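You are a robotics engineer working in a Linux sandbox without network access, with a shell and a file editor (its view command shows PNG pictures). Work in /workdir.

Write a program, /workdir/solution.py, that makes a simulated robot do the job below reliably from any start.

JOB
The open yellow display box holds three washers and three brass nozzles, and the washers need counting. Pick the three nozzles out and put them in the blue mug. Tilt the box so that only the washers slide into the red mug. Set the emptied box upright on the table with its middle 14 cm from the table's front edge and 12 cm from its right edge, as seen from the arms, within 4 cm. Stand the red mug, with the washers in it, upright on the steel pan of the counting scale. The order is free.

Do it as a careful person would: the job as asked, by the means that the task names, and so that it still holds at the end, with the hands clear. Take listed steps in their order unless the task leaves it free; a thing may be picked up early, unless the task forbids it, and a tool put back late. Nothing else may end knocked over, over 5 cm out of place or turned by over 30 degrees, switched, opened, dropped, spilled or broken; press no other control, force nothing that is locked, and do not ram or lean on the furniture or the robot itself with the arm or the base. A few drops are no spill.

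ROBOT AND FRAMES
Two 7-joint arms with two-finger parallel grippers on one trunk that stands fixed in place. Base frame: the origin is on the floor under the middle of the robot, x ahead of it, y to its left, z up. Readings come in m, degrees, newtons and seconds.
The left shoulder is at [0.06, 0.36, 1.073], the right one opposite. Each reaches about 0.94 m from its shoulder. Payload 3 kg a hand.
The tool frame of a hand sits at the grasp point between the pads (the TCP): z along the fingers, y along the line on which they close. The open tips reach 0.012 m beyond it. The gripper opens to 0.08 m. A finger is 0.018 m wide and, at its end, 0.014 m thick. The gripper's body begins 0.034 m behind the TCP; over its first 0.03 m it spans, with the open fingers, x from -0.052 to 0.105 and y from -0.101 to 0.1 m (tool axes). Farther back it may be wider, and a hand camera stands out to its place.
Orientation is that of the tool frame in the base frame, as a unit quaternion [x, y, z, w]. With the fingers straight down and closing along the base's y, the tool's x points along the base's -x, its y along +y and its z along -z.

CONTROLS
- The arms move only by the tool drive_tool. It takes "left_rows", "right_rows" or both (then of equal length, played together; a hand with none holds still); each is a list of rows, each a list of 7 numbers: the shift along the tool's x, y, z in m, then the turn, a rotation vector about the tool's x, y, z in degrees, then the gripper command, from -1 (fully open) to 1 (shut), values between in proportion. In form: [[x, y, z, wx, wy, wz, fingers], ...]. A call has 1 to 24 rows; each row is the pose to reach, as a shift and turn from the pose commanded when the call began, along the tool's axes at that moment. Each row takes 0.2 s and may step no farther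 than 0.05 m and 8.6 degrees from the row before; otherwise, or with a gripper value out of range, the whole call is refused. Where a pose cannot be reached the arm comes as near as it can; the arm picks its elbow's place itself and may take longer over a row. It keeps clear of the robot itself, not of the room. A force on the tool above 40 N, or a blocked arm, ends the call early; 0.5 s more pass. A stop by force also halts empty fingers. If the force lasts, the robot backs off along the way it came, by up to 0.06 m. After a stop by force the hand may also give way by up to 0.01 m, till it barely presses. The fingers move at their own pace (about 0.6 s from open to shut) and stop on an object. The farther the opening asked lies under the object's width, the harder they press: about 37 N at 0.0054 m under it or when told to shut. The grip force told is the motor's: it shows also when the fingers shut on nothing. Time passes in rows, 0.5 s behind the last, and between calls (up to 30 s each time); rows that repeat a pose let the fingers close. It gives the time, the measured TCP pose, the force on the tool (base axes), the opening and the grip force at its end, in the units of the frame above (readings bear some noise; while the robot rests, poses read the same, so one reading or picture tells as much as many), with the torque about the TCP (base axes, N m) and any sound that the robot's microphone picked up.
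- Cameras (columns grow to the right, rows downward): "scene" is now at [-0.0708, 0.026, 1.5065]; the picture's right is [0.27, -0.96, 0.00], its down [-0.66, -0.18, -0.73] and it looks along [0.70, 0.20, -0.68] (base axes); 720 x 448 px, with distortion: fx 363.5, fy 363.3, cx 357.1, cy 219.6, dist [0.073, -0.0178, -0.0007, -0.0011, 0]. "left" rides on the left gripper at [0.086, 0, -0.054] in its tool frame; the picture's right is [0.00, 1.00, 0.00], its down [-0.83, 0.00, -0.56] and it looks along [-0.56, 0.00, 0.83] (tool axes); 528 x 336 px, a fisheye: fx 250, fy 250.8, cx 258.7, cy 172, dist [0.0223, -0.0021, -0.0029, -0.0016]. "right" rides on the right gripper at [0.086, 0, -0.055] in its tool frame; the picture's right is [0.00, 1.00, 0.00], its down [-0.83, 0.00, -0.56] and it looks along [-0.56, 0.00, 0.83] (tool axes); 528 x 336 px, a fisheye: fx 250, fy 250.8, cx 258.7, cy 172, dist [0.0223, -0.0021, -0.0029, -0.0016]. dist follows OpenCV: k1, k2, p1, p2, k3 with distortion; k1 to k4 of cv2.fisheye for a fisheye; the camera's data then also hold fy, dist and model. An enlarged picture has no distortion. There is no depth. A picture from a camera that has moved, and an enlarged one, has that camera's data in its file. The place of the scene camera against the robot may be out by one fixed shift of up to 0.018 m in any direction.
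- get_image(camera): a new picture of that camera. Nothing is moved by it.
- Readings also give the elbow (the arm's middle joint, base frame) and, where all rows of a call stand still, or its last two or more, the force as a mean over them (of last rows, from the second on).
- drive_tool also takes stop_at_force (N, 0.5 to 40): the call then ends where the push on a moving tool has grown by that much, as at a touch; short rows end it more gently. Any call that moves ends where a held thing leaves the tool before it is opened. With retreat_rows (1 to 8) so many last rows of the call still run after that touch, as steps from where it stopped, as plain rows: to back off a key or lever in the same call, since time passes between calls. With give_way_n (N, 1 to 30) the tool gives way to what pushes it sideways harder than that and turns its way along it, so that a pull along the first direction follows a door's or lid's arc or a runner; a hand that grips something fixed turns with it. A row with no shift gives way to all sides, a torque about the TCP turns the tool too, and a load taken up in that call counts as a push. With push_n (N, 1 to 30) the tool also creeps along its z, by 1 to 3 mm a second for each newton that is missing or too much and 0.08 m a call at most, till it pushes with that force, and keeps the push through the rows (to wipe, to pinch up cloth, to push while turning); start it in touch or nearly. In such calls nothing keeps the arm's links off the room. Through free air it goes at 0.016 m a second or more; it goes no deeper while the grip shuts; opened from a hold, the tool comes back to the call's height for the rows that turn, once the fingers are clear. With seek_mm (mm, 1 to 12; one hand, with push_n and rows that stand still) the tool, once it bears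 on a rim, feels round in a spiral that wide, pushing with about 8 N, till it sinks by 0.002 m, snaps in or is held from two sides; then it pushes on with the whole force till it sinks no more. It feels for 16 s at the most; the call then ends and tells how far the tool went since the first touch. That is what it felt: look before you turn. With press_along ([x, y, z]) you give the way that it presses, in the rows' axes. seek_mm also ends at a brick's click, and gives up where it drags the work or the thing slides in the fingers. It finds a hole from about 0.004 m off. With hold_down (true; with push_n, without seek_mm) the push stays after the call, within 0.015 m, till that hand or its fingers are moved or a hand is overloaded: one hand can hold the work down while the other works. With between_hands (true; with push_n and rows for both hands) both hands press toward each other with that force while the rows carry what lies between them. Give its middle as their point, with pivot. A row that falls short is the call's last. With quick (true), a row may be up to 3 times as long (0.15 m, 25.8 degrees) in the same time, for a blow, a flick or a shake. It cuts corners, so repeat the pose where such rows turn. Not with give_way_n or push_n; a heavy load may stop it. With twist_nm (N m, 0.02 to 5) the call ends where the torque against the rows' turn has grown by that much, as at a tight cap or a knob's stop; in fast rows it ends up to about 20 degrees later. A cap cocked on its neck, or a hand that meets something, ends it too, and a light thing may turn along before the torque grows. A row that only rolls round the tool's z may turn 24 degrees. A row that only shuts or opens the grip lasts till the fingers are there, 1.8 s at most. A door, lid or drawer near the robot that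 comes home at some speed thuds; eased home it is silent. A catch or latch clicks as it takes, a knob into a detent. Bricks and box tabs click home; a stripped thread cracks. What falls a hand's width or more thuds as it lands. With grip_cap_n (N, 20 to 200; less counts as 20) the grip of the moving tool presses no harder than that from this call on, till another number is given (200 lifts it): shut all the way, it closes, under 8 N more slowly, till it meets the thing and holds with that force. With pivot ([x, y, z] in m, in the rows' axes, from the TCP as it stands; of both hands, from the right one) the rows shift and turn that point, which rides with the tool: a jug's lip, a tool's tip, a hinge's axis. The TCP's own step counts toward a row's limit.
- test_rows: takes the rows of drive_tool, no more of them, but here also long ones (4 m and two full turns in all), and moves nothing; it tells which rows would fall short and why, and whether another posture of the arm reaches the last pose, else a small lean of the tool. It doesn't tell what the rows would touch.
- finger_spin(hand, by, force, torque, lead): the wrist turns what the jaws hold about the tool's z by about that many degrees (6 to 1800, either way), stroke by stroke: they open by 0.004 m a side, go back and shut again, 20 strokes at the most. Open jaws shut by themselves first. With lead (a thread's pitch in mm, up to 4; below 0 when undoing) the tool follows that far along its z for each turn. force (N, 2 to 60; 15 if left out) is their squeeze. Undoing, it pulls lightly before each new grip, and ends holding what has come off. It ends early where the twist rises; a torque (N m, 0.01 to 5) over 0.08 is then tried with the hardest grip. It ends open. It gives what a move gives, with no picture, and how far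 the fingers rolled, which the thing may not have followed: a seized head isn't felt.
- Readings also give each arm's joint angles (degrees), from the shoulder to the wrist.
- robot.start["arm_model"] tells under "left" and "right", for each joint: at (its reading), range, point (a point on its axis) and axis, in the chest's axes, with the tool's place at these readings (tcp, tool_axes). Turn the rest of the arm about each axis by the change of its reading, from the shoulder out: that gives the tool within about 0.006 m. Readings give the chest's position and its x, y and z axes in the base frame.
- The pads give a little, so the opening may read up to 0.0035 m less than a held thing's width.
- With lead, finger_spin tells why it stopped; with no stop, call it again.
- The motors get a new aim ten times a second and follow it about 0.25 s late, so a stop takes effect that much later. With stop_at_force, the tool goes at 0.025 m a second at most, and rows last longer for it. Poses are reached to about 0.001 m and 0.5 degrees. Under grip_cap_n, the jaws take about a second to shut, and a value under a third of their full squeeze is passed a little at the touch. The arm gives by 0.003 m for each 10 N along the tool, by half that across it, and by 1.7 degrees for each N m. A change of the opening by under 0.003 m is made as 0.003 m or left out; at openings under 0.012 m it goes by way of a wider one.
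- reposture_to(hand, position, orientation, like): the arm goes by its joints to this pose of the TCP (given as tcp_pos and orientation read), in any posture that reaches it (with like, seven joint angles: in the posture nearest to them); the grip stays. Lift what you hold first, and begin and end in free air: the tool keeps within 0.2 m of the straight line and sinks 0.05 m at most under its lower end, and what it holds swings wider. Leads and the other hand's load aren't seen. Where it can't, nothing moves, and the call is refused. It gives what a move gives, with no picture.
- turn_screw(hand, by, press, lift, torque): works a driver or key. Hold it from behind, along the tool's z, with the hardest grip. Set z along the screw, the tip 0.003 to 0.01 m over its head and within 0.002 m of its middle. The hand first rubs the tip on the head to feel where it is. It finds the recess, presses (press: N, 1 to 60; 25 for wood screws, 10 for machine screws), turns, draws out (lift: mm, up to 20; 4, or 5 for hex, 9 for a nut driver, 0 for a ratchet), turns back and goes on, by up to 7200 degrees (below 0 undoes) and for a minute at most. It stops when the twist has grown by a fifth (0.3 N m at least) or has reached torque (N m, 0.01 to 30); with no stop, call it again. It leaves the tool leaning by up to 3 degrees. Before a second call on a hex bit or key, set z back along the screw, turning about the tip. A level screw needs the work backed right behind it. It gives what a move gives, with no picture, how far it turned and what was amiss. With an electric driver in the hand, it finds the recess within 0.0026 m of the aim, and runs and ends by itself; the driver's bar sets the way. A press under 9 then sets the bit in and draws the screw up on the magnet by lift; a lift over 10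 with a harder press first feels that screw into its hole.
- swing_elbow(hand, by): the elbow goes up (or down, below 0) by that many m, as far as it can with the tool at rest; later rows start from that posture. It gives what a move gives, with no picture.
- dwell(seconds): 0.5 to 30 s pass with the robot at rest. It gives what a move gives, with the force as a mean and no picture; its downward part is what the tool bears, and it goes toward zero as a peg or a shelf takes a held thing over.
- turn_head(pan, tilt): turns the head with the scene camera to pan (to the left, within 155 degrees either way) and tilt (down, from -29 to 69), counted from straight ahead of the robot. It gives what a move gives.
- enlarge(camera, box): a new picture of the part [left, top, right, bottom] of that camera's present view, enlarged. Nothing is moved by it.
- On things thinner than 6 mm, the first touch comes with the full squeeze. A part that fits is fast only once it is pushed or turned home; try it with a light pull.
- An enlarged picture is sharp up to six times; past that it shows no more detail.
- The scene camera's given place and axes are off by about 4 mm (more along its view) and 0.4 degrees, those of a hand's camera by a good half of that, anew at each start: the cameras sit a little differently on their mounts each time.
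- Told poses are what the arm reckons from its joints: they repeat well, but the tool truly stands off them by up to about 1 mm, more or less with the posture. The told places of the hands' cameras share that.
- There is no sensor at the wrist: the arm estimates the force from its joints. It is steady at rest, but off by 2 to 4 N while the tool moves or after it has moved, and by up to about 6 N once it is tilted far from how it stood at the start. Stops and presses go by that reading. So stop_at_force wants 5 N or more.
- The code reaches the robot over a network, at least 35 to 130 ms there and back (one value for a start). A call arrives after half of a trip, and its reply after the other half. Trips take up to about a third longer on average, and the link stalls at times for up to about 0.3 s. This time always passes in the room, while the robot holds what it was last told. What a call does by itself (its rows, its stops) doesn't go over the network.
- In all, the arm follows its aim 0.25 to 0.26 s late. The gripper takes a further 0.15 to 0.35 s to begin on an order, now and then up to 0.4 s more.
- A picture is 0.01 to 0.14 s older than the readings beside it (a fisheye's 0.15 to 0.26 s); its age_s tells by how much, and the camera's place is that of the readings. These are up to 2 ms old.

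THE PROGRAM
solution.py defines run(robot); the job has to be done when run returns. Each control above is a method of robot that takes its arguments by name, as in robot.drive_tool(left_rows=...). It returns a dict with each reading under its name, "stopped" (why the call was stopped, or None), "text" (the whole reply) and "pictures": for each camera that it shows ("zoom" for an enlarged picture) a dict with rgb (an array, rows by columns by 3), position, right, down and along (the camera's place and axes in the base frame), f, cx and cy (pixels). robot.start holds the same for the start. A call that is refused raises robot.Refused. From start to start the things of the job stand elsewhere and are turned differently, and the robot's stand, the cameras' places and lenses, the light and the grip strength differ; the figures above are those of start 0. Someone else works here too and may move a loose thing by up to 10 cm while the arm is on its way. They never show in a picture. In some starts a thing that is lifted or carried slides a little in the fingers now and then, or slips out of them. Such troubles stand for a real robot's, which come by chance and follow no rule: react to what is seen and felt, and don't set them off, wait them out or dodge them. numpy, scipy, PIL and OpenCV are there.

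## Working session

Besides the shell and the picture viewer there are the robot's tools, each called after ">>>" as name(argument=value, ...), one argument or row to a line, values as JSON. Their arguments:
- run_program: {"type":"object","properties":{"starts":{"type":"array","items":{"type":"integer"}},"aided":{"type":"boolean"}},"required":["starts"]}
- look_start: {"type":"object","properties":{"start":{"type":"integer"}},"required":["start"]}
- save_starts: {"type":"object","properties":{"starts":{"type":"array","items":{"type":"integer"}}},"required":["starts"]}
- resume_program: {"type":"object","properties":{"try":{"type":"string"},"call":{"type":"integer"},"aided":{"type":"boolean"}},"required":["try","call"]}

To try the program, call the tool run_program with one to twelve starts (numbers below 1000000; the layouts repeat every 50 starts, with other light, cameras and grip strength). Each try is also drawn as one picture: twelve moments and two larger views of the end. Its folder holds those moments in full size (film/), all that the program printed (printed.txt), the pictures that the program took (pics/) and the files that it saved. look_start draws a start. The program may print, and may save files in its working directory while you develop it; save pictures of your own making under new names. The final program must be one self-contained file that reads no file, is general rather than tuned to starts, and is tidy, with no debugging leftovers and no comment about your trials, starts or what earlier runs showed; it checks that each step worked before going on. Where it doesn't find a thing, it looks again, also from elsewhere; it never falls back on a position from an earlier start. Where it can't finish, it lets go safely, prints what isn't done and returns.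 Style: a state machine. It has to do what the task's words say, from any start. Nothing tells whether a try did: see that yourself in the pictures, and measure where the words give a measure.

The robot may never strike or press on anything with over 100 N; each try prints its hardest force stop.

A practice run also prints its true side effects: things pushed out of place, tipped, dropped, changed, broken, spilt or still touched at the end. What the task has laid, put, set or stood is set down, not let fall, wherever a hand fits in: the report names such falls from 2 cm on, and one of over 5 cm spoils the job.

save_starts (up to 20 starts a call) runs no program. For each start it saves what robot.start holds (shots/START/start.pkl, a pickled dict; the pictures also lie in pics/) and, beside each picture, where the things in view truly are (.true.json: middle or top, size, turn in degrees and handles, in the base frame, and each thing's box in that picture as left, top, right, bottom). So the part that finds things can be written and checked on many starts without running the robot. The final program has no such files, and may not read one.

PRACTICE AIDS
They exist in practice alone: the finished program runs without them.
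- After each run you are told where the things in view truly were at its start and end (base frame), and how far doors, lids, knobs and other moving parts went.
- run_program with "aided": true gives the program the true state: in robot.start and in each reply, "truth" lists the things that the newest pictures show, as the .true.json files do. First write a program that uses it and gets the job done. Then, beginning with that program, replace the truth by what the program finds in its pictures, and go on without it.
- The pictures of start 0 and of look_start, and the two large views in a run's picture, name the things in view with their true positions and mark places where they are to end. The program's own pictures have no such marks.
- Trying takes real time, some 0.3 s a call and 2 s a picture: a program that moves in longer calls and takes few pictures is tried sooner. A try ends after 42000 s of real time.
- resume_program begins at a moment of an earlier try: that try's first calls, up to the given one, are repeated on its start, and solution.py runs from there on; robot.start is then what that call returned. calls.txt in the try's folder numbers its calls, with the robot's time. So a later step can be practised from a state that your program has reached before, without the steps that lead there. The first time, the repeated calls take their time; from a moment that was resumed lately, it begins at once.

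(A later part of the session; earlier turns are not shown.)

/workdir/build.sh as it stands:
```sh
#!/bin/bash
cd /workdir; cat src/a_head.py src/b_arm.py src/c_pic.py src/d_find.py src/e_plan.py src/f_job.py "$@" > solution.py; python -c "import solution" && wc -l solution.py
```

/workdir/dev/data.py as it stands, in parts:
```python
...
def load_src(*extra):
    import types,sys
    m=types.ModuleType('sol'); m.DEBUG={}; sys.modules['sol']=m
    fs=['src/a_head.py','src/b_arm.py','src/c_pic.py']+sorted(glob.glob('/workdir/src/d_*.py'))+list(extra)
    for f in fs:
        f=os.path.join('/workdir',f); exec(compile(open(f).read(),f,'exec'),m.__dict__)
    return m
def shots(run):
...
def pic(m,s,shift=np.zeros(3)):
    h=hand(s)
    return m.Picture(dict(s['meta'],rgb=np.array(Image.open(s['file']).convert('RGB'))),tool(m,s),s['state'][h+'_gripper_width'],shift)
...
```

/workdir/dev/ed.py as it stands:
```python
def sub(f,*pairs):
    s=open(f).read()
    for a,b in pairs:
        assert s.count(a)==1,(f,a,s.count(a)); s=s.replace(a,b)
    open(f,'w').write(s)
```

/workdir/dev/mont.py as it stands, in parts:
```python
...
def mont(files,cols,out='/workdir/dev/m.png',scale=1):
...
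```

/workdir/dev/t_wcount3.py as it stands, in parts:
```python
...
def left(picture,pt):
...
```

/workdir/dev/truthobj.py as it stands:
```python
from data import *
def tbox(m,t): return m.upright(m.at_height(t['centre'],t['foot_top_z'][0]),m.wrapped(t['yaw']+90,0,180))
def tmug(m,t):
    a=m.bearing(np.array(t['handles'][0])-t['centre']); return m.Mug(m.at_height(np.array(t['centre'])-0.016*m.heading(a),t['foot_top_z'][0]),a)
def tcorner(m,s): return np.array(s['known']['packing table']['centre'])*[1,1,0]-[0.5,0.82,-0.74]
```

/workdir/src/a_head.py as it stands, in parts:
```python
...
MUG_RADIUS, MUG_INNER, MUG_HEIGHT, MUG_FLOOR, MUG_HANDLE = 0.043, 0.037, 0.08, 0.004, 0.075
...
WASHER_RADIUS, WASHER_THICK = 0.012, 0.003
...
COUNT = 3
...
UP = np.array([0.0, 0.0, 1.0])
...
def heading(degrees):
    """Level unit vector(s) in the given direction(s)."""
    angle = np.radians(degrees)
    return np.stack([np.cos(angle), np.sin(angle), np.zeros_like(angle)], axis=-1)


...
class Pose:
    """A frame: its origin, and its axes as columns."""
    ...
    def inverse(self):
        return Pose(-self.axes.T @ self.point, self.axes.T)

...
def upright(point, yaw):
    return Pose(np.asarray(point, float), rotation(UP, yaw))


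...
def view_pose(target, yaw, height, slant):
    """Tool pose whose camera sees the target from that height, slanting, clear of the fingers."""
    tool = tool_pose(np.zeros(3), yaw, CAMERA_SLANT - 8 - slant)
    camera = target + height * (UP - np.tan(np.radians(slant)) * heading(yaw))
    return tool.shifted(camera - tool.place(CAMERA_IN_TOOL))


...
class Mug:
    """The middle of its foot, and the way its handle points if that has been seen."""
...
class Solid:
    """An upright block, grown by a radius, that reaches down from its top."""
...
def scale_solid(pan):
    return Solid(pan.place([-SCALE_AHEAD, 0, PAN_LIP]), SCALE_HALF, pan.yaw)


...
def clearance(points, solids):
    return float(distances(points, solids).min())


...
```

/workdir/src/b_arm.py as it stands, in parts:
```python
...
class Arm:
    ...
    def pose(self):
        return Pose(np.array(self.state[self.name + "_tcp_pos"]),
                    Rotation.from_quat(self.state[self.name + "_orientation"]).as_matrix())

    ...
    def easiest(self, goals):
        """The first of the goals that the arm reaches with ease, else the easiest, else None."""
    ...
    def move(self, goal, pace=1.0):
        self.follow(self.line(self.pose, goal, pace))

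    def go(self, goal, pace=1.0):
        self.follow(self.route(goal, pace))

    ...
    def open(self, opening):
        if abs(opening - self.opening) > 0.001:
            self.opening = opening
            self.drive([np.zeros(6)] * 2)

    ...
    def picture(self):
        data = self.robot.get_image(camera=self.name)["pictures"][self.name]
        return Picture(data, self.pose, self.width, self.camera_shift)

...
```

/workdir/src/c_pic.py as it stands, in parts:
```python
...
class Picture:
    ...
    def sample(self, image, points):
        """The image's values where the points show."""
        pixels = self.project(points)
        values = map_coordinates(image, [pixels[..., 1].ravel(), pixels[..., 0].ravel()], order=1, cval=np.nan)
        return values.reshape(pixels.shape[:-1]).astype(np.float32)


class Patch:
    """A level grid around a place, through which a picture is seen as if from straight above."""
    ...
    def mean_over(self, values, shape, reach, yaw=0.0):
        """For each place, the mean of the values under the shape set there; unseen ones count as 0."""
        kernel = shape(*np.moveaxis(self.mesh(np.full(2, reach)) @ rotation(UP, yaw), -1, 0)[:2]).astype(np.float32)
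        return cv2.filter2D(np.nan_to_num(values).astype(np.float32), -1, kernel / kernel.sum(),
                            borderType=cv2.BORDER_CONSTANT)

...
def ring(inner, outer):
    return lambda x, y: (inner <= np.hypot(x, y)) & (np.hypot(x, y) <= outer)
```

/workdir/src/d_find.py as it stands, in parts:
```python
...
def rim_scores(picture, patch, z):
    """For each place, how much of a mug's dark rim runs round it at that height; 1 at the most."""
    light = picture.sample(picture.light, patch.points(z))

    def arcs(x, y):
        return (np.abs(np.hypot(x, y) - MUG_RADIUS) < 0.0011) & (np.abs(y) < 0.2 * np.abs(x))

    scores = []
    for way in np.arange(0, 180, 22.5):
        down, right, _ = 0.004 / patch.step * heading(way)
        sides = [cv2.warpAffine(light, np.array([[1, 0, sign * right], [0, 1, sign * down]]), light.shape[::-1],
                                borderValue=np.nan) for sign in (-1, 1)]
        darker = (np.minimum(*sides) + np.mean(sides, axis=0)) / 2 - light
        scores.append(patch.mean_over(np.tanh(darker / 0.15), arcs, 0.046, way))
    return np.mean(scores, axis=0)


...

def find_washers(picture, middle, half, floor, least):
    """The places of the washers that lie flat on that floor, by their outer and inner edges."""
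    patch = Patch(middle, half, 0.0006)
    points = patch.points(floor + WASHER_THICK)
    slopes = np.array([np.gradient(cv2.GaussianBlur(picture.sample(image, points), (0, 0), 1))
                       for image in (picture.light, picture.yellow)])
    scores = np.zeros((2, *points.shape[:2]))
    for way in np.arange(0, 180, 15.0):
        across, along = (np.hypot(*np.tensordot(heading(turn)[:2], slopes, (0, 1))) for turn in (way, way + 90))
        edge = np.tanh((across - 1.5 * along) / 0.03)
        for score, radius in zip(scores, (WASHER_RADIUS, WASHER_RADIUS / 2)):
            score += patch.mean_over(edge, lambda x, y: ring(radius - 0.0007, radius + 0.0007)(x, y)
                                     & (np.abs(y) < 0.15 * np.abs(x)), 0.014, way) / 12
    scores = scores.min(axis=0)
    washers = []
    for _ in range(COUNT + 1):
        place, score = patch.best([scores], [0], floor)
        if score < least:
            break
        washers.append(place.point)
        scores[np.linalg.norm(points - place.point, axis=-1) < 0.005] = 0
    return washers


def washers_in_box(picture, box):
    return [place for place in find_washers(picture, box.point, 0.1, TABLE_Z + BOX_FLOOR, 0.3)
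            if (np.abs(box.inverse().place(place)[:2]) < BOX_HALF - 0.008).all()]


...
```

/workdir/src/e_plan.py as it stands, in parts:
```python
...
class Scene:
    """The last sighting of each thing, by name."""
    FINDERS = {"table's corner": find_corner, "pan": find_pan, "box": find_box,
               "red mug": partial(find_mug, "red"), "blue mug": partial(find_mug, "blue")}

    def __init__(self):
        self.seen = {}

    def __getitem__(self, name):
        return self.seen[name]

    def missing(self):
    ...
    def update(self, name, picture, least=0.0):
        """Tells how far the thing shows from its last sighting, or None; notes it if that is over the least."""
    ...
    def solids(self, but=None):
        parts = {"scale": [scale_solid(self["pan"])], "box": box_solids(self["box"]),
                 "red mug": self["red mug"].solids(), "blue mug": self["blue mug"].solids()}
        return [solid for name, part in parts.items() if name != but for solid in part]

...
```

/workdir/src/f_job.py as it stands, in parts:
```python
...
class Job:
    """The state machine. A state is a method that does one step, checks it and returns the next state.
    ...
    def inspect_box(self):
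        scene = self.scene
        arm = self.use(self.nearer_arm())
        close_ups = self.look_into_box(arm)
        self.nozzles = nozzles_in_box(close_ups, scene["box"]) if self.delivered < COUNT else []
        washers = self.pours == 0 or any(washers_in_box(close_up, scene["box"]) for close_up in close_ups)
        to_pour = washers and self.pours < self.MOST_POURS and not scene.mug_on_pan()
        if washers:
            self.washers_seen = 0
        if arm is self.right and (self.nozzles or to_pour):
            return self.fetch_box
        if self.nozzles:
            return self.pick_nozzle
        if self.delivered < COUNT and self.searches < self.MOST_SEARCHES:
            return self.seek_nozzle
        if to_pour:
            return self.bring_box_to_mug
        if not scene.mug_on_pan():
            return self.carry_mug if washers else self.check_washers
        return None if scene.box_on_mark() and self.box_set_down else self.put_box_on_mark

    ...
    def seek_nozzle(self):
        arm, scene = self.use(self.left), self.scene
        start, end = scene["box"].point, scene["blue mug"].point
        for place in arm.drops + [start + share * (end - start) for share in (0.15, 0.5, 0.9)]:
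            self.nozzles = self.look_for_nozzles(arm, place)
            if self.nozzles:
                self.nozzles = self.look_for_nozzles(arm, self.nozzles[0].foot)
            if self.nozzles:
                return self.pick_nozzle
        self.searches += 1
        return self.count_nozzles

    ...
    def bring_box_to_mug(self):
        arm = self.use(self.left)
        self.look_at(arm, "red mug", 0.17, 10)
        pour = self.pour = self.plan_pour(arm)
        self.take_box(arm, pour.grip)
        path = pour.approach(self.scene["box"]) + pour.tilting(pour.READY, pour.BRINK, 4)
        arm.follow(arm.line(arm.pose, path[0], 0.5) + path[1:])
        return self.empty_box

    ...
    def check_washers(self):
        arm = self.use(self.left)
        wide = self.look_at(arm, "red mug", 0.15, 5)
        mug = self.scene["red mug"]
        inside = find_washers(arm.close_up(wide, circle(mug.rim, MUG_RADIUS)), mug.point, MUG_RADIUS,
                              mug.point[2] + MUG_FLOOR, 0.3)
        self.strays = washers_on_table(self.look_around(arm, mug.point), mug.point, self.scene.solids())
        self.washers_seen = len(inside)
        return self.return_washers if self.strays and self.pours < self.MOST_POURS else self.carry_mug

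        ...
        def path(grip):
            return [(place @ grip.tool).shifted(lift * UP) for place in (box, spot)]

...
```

View /workdir/dev/m.png

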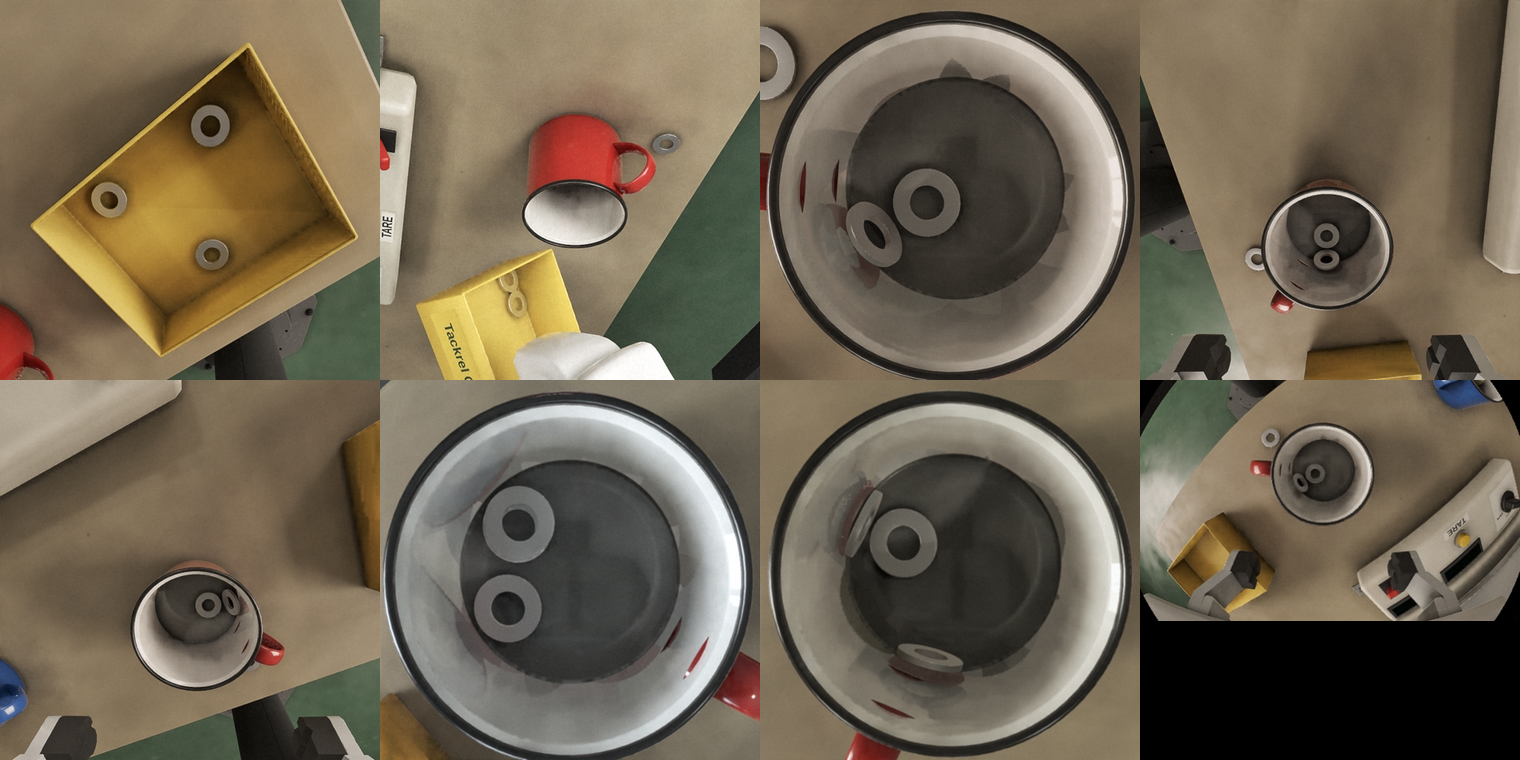

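```bash
cd /workdir && sed -n '108,122p' runs/021_start35/calls.txt | cut -c1-150; python - <<'E'
import sys; sys.path.insert(0,'/workdir/dev')
from data import *
m=load_src()
L=pickle.load(open('runs/021_start35/log.pkl','rb'))
e=L[115]; T=m.Pose(np.array(e['left_tcp_pos']),m.Rotation.from_quat(e['left_orientation']).as_matrix())
b=[e['belief'] for e in L[:121] if 'belief' in e][-1]['seen']['box']; B=m.upright(*b); G=T.inverse()@B
for r in L[116]['kw']['left_rows']:
    P=T@m.Pose(np.array(r[:3]),m.Rotation.from_rotvec(r[3:6],degrees=True).as_matrix())@G
    print(P.point.round(3),round(P.yaw),round(np.degrees(np.arccos(P.axes[2,2]))),end=' | ')
pickle.dump([L[i]['kw'] for i in(116,117)],open('/tmp/rows35.pkl','wb'))
E
cat > solution.py <<'E'
import pickle, numpy as np
from scipy.spatial.transform import Rotation as R
def run(robot):
    K=pickle.load(open('/tmp/rows35.pkl','rb'))
    def show(r): print(r.get('clock'),[(t['name'][:6],t['centre'],t.get('tilt')) for t in r.get('truth') or [] if t['name'] in('washer','display box')],[l for l in r['text'].split('\n') if 'heard' in l])
    show(robot.get_image(camera='left'))
    rows=np.array(K[0]['left_rows']); base=(np.zeros(3),R.identity())
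    for a,b in((0,6),(6,11),(11,14),(14,17),(17,21)):
        out=[[*base[1].inv().apply(r[:3]-base[0]),*(base[1].inv()*R.from_rotvec(r[3:6],degrees=True)).as_rotvec(degrees=True),r[6]] for r in rows[a:b]]
        r=robot.drive_tool(left_rows=[list(map(float,x)) for x in out]); base=(rows[b-1][:3],R.from_rotvec(rows[b-1][3:6],degrees=True))
        print(b,r['left_tcp_pos'],r['left_gripper_width'],[l for l in r['text'].split('\n') if 'heard' in l]); show(robot.get_image(camera='left'))
E
```

```text
108 257.0 s drive_tool
109 257.1 s get_image
110 259.4 s drive_tool
111 263.4 s drive_tool
112 263.4 s get_image
113 264.7 s drive_tool
114 267.3 s drive_tool
115 269.5 s drive_tool
116 274.2 s drive_tool
117 279.0 s drive_tool
118 283.8 s drive_tool
119 288.5 s drive_tool
120 290.3 s drive_tool
121 293.4 s drive_tool
122 296.6 s drive_tool
[ 0.513 -0.215  0.745] 0 0 | [ 0.513 -0.215  0.76 ] 0 0 | [ 0.513 -0.215  0.779] 0 0 | [ 0.513 -0.215  0.8  ] 0 0 | [ 0.513 -0.215  0.819] 0 0 | [ 0.513 -0.215  0.833] 0 0 | [ 0.513 -0.215  0.839] 0 0 | [ 0.513 -0.215  0.839] 0 0 | [ 0.513 -0.214  0.839] 0 0 | [ 0.512 -0.213  0.839] -1 0 | [ 0.51  -0.212  0.84 ] -2 1 | [ 0.509 -0.21   0.84 ] -2 1 | [ 0.507 -0.208  0.841] -4 1 | [ 0.505 -0.206  0.841] -5 2 | [ 0.503 -0.203  0.842] -6 2 | [ 0.5   -0.2    0.843] -8 3 | [ 0.497 -0.196  0.844] -10 3 | [ 0.494 -0.192  0.845] -12 4 | [ 0.491 -0.187  0.846] -14 4 | [ 0.488 -0.182  0.847] -16 5 | [ 0.485 -0.177  0.848] -19 6 | 
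```

>>> resume_program(
  try="021_start35",
  call=115,
  aided=true,
)

```text
start 35: the program ran to its end; ended at 277 s after 11 calls; force stops 0; side effects: display box is still touched; picture: runs/022_start35/film.png
truly, at the start (base frame, m): glue nozzle middle [0.775, -0.17, 0.766], turned 90.0 degrees; enamel mug middle [0.534, 0.223, 0.78], turned -103.0 degrees; glue nozzle middle [0.785, -0.21, 0.766], turned 90.0 degrees; glue nozzle middle [0.775, -0.25, 0.766], turned 90.0 degrees; display box middle [0.78, -0.21, 0.765], turned -90.0 degrees; enamel mug middle [0.518, -0.017, 0.78], turned -135.0 degrees; packing table middle [0.9, 0.47, 0.37], turned 90.0 degrees; scale pan top [0.875, 0.09, 0.82], turned -90.0 degrees; counting scale tare button middle [0.704, 0.09, 0.796], slid to -0.0 (shut 0.0, open 0.004); counting scale power switch middle [0.69, -0.025, 0.804], turned to -0.0 degrees (shut 0.0, open 56.0); counting scale article dial middle [0.72, 0.195, 0.801], turned to 0.0 degrees (shut 0.0, open 120.0)
truly, at the end (base frame, m): glue nozzle middle [0.546, 0.253, 0.766], turned -130.0 degrees; enamel mug middle [0.534, 0.222, 0.78], turned -103.0 degrees; glue nozzle middle [0.546, 0.221, 0.766], turned 102.0 degrees; display box middle [0.486, -0.176, 0.87], turned -109.0 degrees; enamel mug middle [0.518, -0.017, 0.78], turned -135.0 degrees; washer middle [0.499, 0.264, 0.751], turned 38.0 degrees; packing table middle [0.9, 0.47, 0.37], turned 90.0 degrees; scale pan top [0.875, 0.09, 0.82], turned -90.0 degrees; counting scale power switch middle [0.69, -0.025, 0.804], turned to -0.0 degrees (shut 0.0, open 56.0); counting scale tare button middle [0.704, 0.09, 0.796], slid to -0.0 (shut 0.0, open 0.004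)
truly, parts that move: counting scale tare button slides from 0 (shut) to 4 (open) mm: -0 at the start, -0 to -0 on the way, -0 at the end; counting scale power switch turns from 0 (shut) to 56 (open) degrees: -0 at the start, -0 to -0 on the way, -0 at the end; counting scale article dial turns from 0 (shut) to 120 (open) degrees: 0 at the start, 0 to 0 on the way, 0 at the end; counting scale pan slides from 0 (shut) to 16 (open) mm: 1.5 at the start, 1.5 to 1.5 on the way, 1.5 at the end; bag sealer time dial turns from 0 (shut) to 140 (open) degrees: 0 at the start, 0 to 0 on the way, 0 at the end
None [('displa', [0.513, -0.215, 0.765], 0)] []
6 [0.4841, -0.2888, 0.8722] 0.0024 ['heard: thud']
None [('displa', [0.514, -0.215, 0.855], 2)] []
11 [0.4789, -0.2841, 0.8792] 0.0024 []
None [('displa', [0.51, -0.212, 0.861], 3)] []
14 [0.4695, -0.2762, 0.8822] 0.0024 []
None [('displa', [0.505, -0.205, 0.863], 3)] []
17 [0.4568, -0.262, 0.8863] 0.0024 []
None [('displa', [0.498, -0.195, 0.865], 5)] []
21 [0.436, -0.235, 0.894] 0.0024 []
None [('displa', [0.486, -0.176, 0.87], 7)] []
```

```bash
cd /workdir && cat > /tmp/watch.py <<'E'


def run(robot):
    import pickle
    base = pickle.load(open('/workdir/shots/35/start.pkl', 'rb'))
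    for k in ('arm_model', 'chest position', 'chest axes'): robot.start.setdefault(k, base[k])
    job = Job(robot); L, R = job.left, job.right
    L.opening = 0.0
    def show():
        robot.get_image(camera='right'); r = robot.enlarge(camera='right', box=[170, 60, 360, 250])
        print(L.pose.point.round(4), L.width, [(t['name'][:6], t['centre'], t.get('tilt')) for t in r.get('truth') or [] if t['name'] in ('washer', 'display box')])
    R.go(R.easiest(view_pose(np.array([0.513, -0.215, 0.77]), yaw, 0.25, 42) for yaw in (140, 125, 155, 110)))
    show()
    for dz in (0.003, 0.005, 0.01, 0.02, 0.03, 0.03):
        r = robot.drive_tool(left_rows=[[*map(float, dz * UP @ L.pose.axes), 0, 0, 0, 1]] * 2); L.state.update(r)
        print([l for l in r['text'].split('\n') if 'heard' in l], r['left_contact_force']); show()
E
./build.sh /tmp/watch.py; python - <<'E'
import sys; sys.path.insert(0,'/workdir/dev')
from data import *; from mont import mont
S=list(shots('runs/021_start35'))
mont([s['file'] for s in S if 100<s['i']<115 and (s['cam']=='zoom' or s['i']==112)]+sorted(glob.glob('runs/022_start35/pics/*left.png'))[-6:-3],3)
E
```

```text
1537 solution.py
```

View /workdir/dev/m.png

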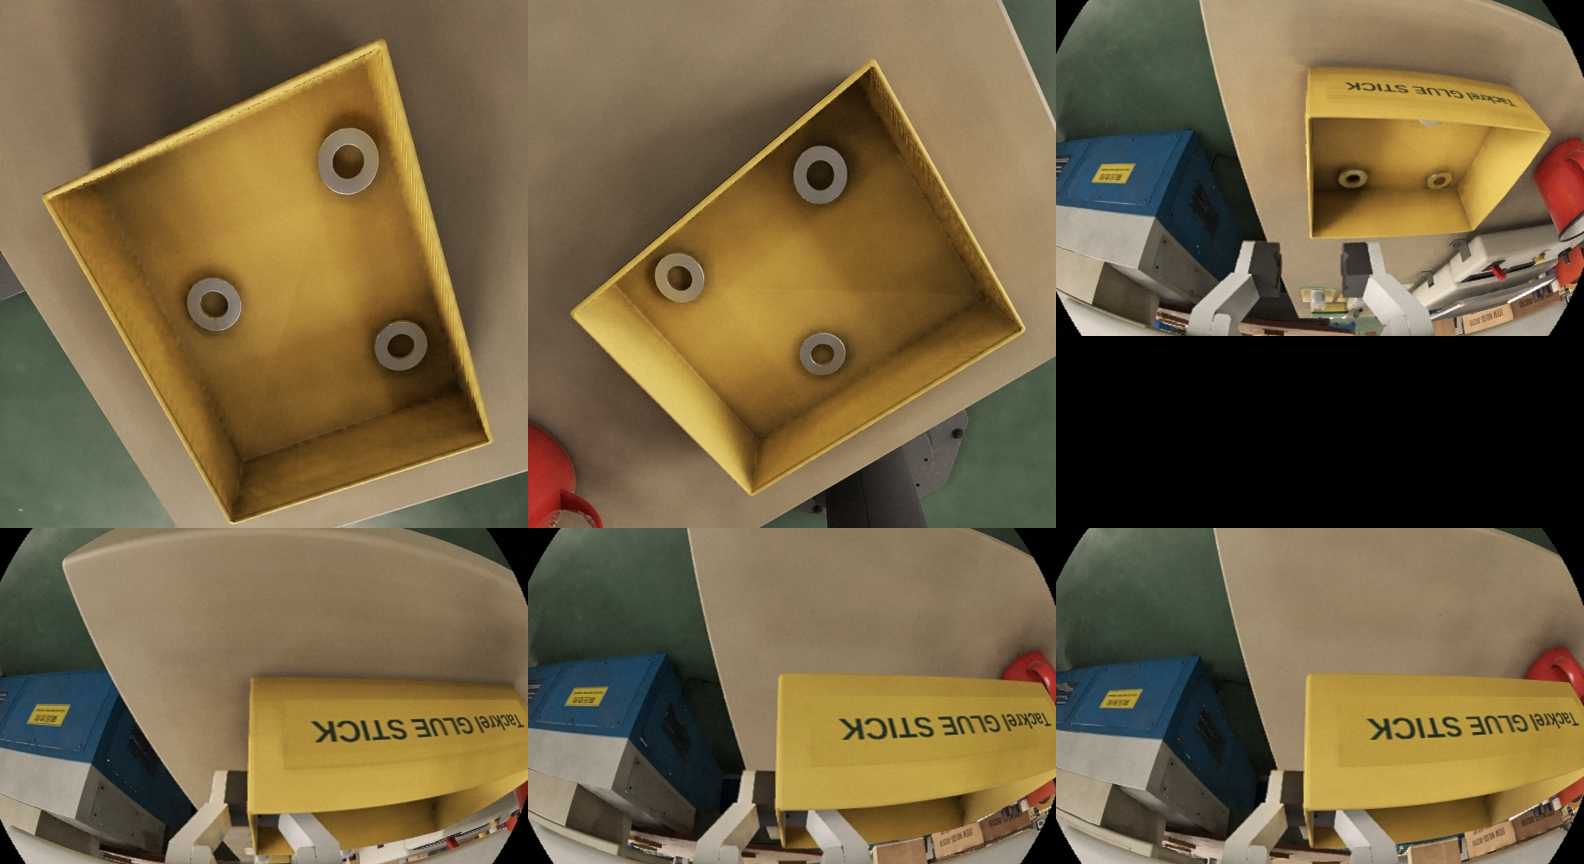

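>>> resume_program(
  try="021_start35",
  call=115,
  aided=true,
)

```text
start 35: the program ran to its end; ended at 285 s after 23 calls; force stops 0; side effects: display box is still touched; picture: runs/023_start35/film.png
truly, at the start (base frame, m): glue nozzle middle [0.775, -0.17, 0.766], turned 90.0 degrees; enamel mug middle [0.534, 0.223, 0.78], turned -103.0 degrees; glue nozzle middle [0.785, -0.21, 0.766], turned 90.0 degrees; glue nozzle middle [0.775, -0.25, 0.766], turned 90.0 degrees; display box middle [0.78, -0.21, 0.765], turned -90.0 degrees; enamel mug middle [0.518, -0.017, 0.78], turned -135.0 degrees; packing table middle [0.9, 0.47, 0.37], turned 90.0 degrees; scale pan top [0.875, 0.09, 0.82], turned -90.0 degrees; counting scale tare button middle [0.704, 0.09, 0.796], slid to -0.0 (shut 0.0, open 0.004); counting scale power switch middle [0.69, -0.025, 0.804], turned to -0.0 degrees (shut 0.0, open 56.0); counting scale article dial middle [0.72, 0.195, 0.801], turned to 0.0 degrees (shut 0.0, open 120.0)
truly, at the end (base frame, m): enamel mug middle [0.534, 0.222, 0.78], turned -103.0 degrees; display box middle [0.513, -0.215, 0.863], turned -90.0 degrees; enamel mug middle [0.518, -0.017, 0.78], turned -135.0 degrees; washer middle [0.48, -0.205, 0.843], turned 83.0 degrees; packing table middle [0.9, 0.47, 0.37], turned 90.0 degrees; scale pan top [0.875, 0.09, 0.82], turned -90.0 degrees; counting scale power switch middle [0.69, -0.025, 0.804], turned to -0.0 degrees (shut 0.0, open 56.0); counting scale tare button middle [0.704, 0.09, 0.796], slid to -0.0 (shut 0.0, open 0.004); blister pack middle [0.99, -0.28, 0.756], turned -90.0 degrees
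truly, parts that move: counting scale tare button slides from 0 (shut) to 4 (open) mm: -0 at the start, -0 to -0 on the way, -0 at the end; counting scale power switch turns from 0 (shut) to 56 (open) degrees: -0 at the start, -0 to -0 on the way, -0 at the end; counting scale article dial turns from 0 (shut) to 120 (open) degrees: 0 at the start, 0 to 0 on the way, 0 at the end
[ 0.4834 -0.2881  0.779 ] 0.0024 [('displa', [0.513, -0.214, 0.765], 0), ('washer', [0.55, -0.254, 0.745], 0), ('washer', [0.479, -0.205, 0.745], 0), ('washer', [0.553, -0.172, 0.745], 0)]
[] [1.6, -1.3, -0.5]
[ 0.4833 -0.2883  0.7811] 0.0024 [('displa', [0.513, -0.214, 0.767], 0), ('washer', [0.55, -0.254, 0.747], 0), ('washer', [0.479, -0.205, 0.747], 0), ('washer', [0.553, -0.172, 0.747], 0)]
[] [0.6, -1.8, -2.1]
[ 0.483  -0.2883  0.7868] 0.0024 [('displa', [0.513, -0.215, 0.773], 0), ('washer', [0.55, -0.254, 0.753], 0), ('washer', [0.479, -0.205, 0.753], 0), ('washer', [0.553, -0.172, 0.753], 0)]
[] [-0.2, -1.5, -1.5]
[ 0.4833 -0.2885  0.7963] 0.0024 [('displa', [0.513, -0.215, 0.782], 0), ('washer', [0.55, -0.254, 0.763], 0), ('washer', [0.479, -0.205, 0.763], 0), ('washer', [0.553, -0.172, 0.763], 0)]
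[] [1.9, -0.2, -0.6]
[ 0.4831 -0.2886  0.8172] 0.0024 [('displa', [0.513, -0.215, 0.803], 0), ('washer', [0.55, -0.254, 0.783], 0), ('washer', [0.479, -0.205, 0.783], 0), ('washer', [0.553, -0.172, 0.783], 0)]
[] [1.9, -2.3, -0.7]
[ 0.4835 -0.2882  0.8468] 0.0024 [('displa', [0.513, -0.214, 0.833], 0), ('washer', [0.55, -0.254, 0.813], 0), ('washer', [0.479, -0.205, 0.813], 0)]
[] [1.7, -1.7, -0.9]
[ 0.4838 -0.2884  0.8766] 0.0024 [('displa', [0.513, -0.215, 0.863], 0), ('washer', [0.48, -0.205, 0.843], 0)]
```

```bash
cd /workdir && python - <<'E'
s=open('/tmp/watch.py').read()
s=s[:s.index("    for dz in")]+'''    rows = pickle.load(open('/tmp/rows35.pkl', 'rb'))[0]['left_rows']
    for k in range(4):
        top = L.pose
        r = robot.drive_tool(left_rows=rows[:7]); L.state.update(r)
        print([l for l in r['text'].split('\\n') if 'heard' in l], r['left_contact_force']); show()
        L.move(top, 0.3)
'''
open('/tmp/watch2.py','w').write(s)
E
./build.sh /tmp/watch2.py
```

```text
1540 solution.py
```

>>> resume_program(
  try="021_start35",
  call=115,
  aided=true,
)

```text
start 35: the program ran to its end; ended at 299 s after 21 calls; force stops 0; side effects: display box is still touched; picture: runs/024_start35/film.png
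truly, at the start (base frame, m): glue nozzle middle [0.775, -0.17, 0.766], turned 90.0 degrees; enamel mug middle [0.534, 0.223, 0.78], turned -103.0 degrees; glue nozzle middle [0.785, -0.21, 0.766], turned 90.0 degrees; glue nozzle middle [0.775, -0.25, 0.766], turned 90.0 degrees; display box middle [0.78, -0.21, 0.765], turned -90.0 degrees; enamel mug middle [0.518, -0.017, 0.78], turned -135.0 degrees; packing table middle [0.9, 0.47, 0.37], turned 90.0 degrees; scale pan top [0.875, 0.09, 0.82], turned -90.0 degrees; counting scale tare button middle [0.704, 0.09, 0.796], slid to -0.0 (shut 0.0, open 0.004); counting scale power switch middle [0.69, -0.025, 0.804], turned to -0.0 degrees (shut 0.0, open 56.0); counting scale article dial middle [0.72, 0.195, 0.801], turned to 0.0 degrees (shut 0.0, open 120.0)
truly, at the end (base frame, m): enamel mug middle [0.534, 0.222, 0.78], turned -103.0 degrees; display box middle [0.513, -0.216, 0.766], turned -90.0 degrees; enamel mug middle [0.518, -0.017, 0.78], turned -135.0 degrees; washer middle [0.55, -0.255, 0.746], turned 90.0 degrees; washer middle [0.479, -0.206, 0.746], turned 83.0 degrees; washer middle [0.554, -0.173, 0.746], turned 87.0 degrees; packing table middle [0.9, 0.47, 0.37], turned 90.0 degrees; scale pan top [0.875, 0.09, 0.82], turned -90.0 degrees; counting scale power switch middle [0.69, -0.025, 0.804], turned to -0.0 degrees (shut 0.0, open 56.0); counting scale tare button middle [0.704, 0.09, 0.796], slid to -0.0 (shut 0.0, open 0.004); blister pack middle [0.99, -0.28, 0.756], turned -90.0 degrees
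truly, parts that move: counting scale tare button slides from 0 (shut) to 4 (open) mm: -0 at the start, -0 to -0 on the way, -0 at the end; counting scale power switch turns from 0 (shut) to 56 (open) degrees: -0 at the start, -0 to -0 on the way, -0 at the end; counting scale article dial turns from 0 (shut) to 120 (open) degrees: 0 at the start, 0 to 0 on the way, 0 at the end
[ 0.4834 -0.2882  0.779 ] 0.0024 [('displa', [0.513, -0.214, 0.765], 0), ('washer', [0.55, -0.254, 0.745], 0), ('washer', [0.479, -0.205, 0.745], 0), ('washer', [0.553, -0.172, 0.745], 0)]
[] [0.7, -1.7, -2.3]
[ 0.4835 -0.2892  0.8784] 0.0024 [('displa', [0.513, -0.215, 0.864], 0), ('washer', [0.479, -0.206, 0.844], 0)]
[] [1.1, -2.0, -2.0]
[ 0.484  -0.2879  0.8766] 0.0024 [('displa', [0.513, -0.214, 0.862], 0), ('washer', [0.479, -0.205, 0.843], 0)]
[] [0.7, -1.8, -0.6]
[ 0.4841 -0.2894  0.8786] 0.0024 [('displa', [0.513, -0.215, 0.864], 1), ('washer', [0.479, -0.206, 0.844], 1)]
[] [0.0, -2.2, -1.1]
[ 0.4829 -0.2888  0.8789] 0.0024 [('displa', [0.513, -0.215, 0.865], 0), ('washer', [0.479, -0.205, 0.845], 0)]
```

```bash
cd /workdir && python - <<'E'
import sys; sys.path.insert(0,'dev')
from ed import sub
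s=open('src/d_find.py').read()
old=s[s.index("def find_washers("):s.index("def washers_in_box")]
new='''def find_washers(picture, middle, half, floor, least):
    """The places of the washers that lie flat on that floor, by their outer and inner edges.

    The edges of one that has been found do not count for the next.
    """
    patch = Patch(middle, half, 0.0006)
    points = patch.points(floor + WASHER_THICK)
    slopes = np.array([np.gradient(cv2.GaussianBlur(picture.sample(image, points), (0, 0), 1))
                       for image in (picture.light, picture.yellow)])
    radii, ways = (WASHER_RADIUS, WASHER_RADIUS / 2), np.arange(0, 180, 15.0)
    steep = np.array([np.hypot(*np.tensordot(heading(way)[:2], slopes, (0, 1))) for way in ways])
    edges = np.tanh((steep - 1.5 * np.roll(steep, len(ways) // 2, axis=0)) / 0.03)
    washers = []
    while len(washers) < COUNT:
        rounds = [np.mean([patch.mean_over(edge, arcs(radius, 0.0007, 0.15), 0.014, way)
                           for edge, way in zip(edges, ways)], axis=0) for radius in radii]
        place, score = patch.best([np.min(rounds, axis=0)], [0], floor)
        if score < least:
            break
        washers.append(place.point)
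        off = np.linalg.norm((points - place.point)[..., :2], axis=-1)
        edges[:, np.min([np.abs(off - radius) for radius in radii], axis=0) < 0.0016] = 0
    return washers


'''
sub('src/d_find.py',(old,new),
('''
    def arcs(x, y):
        return (np.abs(np.hypot(x, y) - MUG_RADIUS) < 0.0011) & (np.abs(y) < 0.2 * np.abs(x))

''',''),
('patch.mean_over(np.tanh(darker / 0.15), arcs, 0.046, way)','patch.mean_over(np.tanh(darker / 0.15), arcs(MUG_RADIUS, 0.0011, 0.2), 0.046, way)'))
sub('src/c_pic.py',('''    return lambda x, y: (inner <= np.hypot(x, y)) & (np.hypot(x, y) <= outer)
''','''    return lambda x, y: (inner <= np.hypot(x, y)) & (np.hypot(x, y) <= outer)


def arcs(radius, half_width, spread):
    """The two short pieces of a circle that cross the x axis."""
    return lambda x, y: (np.abs(np.hypot(x, y) - radius) < half_width) & (np.abs(y) < spread * np.abs(x))
'''))
E
cat > dev/t_wcount.py <<'E'
import sys; sys.path.insert(0,'/workdir/dev')
from truthobj import *
m=load_src(); m.COUNT=4
def scores(*a):
    sc=[]; orig=m.Patch.best
    def best(self,*a):
        x=orig(self,*a); sc.append(round(x[1]*100)); return x
    m.Patch.best=best; w=m.find_washers(*a,-1); m.Patch.best=orig
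    return sc,w
for r in sorted(glob.glob(sys.argv[1])):
    if not os.path.exists(r+'/log.pkl') or r[5:8] in('014','018','019','020'): continue
    L=pickle.load(open(r+'/log.pkl','rb')); line=r[5:].replace('_start','/'); box=[]; tab=[]
    for s in shots(r):
        if s['cam']!='zoom': continue
        b=next((e['belief'] for e in L[s['i']:] if 'belief' in e),None)
        if b is None or len(b['seen'])<5: continue
        if 'look_around' in s['who'] or 'look_for_nozzles' in s['who']:
            z=s['meta']; mid=np.array(z['position'])+np.array(z['along'])*(0.74-z['position'][2])/z['along'][2]
            S=b['seen']; sol=[m.scale_solid(m.upright(*S['pan'])),m.Solid(S['box'][0]+.05*m.UP,m.BOX_HALF,S['box'][1])]+[x for n in('red mug','blue mug') for x in m.Mug(*S[n]).solids()]
            sc,w=scores(pic(m,s,b['shifts'][0]),mid,0.15,0.74); tab.append(max([0]+[a for a,p in zip(sc,w) if m.clearance(p,sol)>.005]))
        elif 'check_washers' in s['who']:
            pt=b['seen']['red mug'][0]; line+=f" {scores(pic(m,s,b['shifts'][0]),pt,m.MUG_RADIUS,pt[2]+m.MUG_FLOOR)[0]}"
        elif 'look_into_box' in s['who'] and any('empty_box' in e['who'] for e in L[:s['i']]):
            B=m.upright(*b['seen']['box']); sc,w=scores(pic(m,s,b['shifts'][0]),B.point,0.1,0.744)
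            box.append(max([0]+[a for a,p in zip(sc,w) if (np.abs(B.inverse().place(p)[:2])<m.BOX_HALF-.008).all()]))
    print(line,'box',max(box+[0]),'tab' if tab else '',tab or '',end=' | ')
E
python dev/t_wcount.py 'runs/0[12][1-7]*' 2>&1 | grep -v Warn
```

```text
011/0 [83, 43, 43, 25] box 8 tab [40, 38, 44, 24] | 011/1 [72, 69, 34, 14] box 10   | 012/2 [70, 44, 49, 18] box 10   | 012/3 [73, 68, 46, 17] box 11   | 012/4 [54, 32, 10, 12] box 8   | 012/5 [100, 76, 64, 15] box 5   | 012/6 [99, 97, 23, 11] box 7   | 012/7 [100, 80, 53, 17] box 9   | 013/10 [97, 45, 41, 15] [68, 42, 25, 16] box 9 tab [35, 47, 29, 38, 0, 0, 0, 0] | 013/11 box 0   | 013/8 [75, 71, 12, 11] [77, 70, 14, 12] box 87   | 013/9 [100, 87, 89, 30] box 87   | 015/21 [98, 68, 60, 21] box 8   | 015/22 [71, 44, 22, 15] box 9   | 015/23 [100, 100, 96, 24] box 8   | 015/24 [92, 80, 22, 19] box 9 tab [36, 34, 23, 33] | 015/25 [90, 65, 41, 19] box 14   | 015/26 box 0   | 015/27 [94, 70, 17, 16] box 9   | 016/22 [99, 90, 16, 15] box 9   | 016/25 [100, 85, 62, 24] box 15   | 016/26 [100, 85, 67, 21] box 11   | 017/28 [50, 45, 41, 13] box 11 tab [46, 39, 37, 21] | 017/29 [96, 88, 69, 19] box 7   | 017/30 [81, 47, 45, 19] box 7   | 017/31 [99, 75, 63, 18] box 7   | 017/32 [100, 57, 37, 21] box 9   | 017/33 [37, 30, 19, 17] box 8   | 021/30 [95, 23, 15, 11] box 12 tab [0, 17, 14, 15, 0, 25, 14, 20, 0, 20] | 021/34 [90, 74, 42, 22] box 6 tab [0, 0] | 021/35 [100, 31, 24, 15] box 8 tab [48, 16] | 021/36 [100, 92, 13, 12] box 8 tab [22, 0] | 021/37 [96, 73, 62, 19] box 8 tab [0, 16] | 021/38 [63, 44, 13, 20] box 8 tab [0, 15] | 021/39 [77, 55, 55, 15] box 6 tab [0, 0] | 
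```

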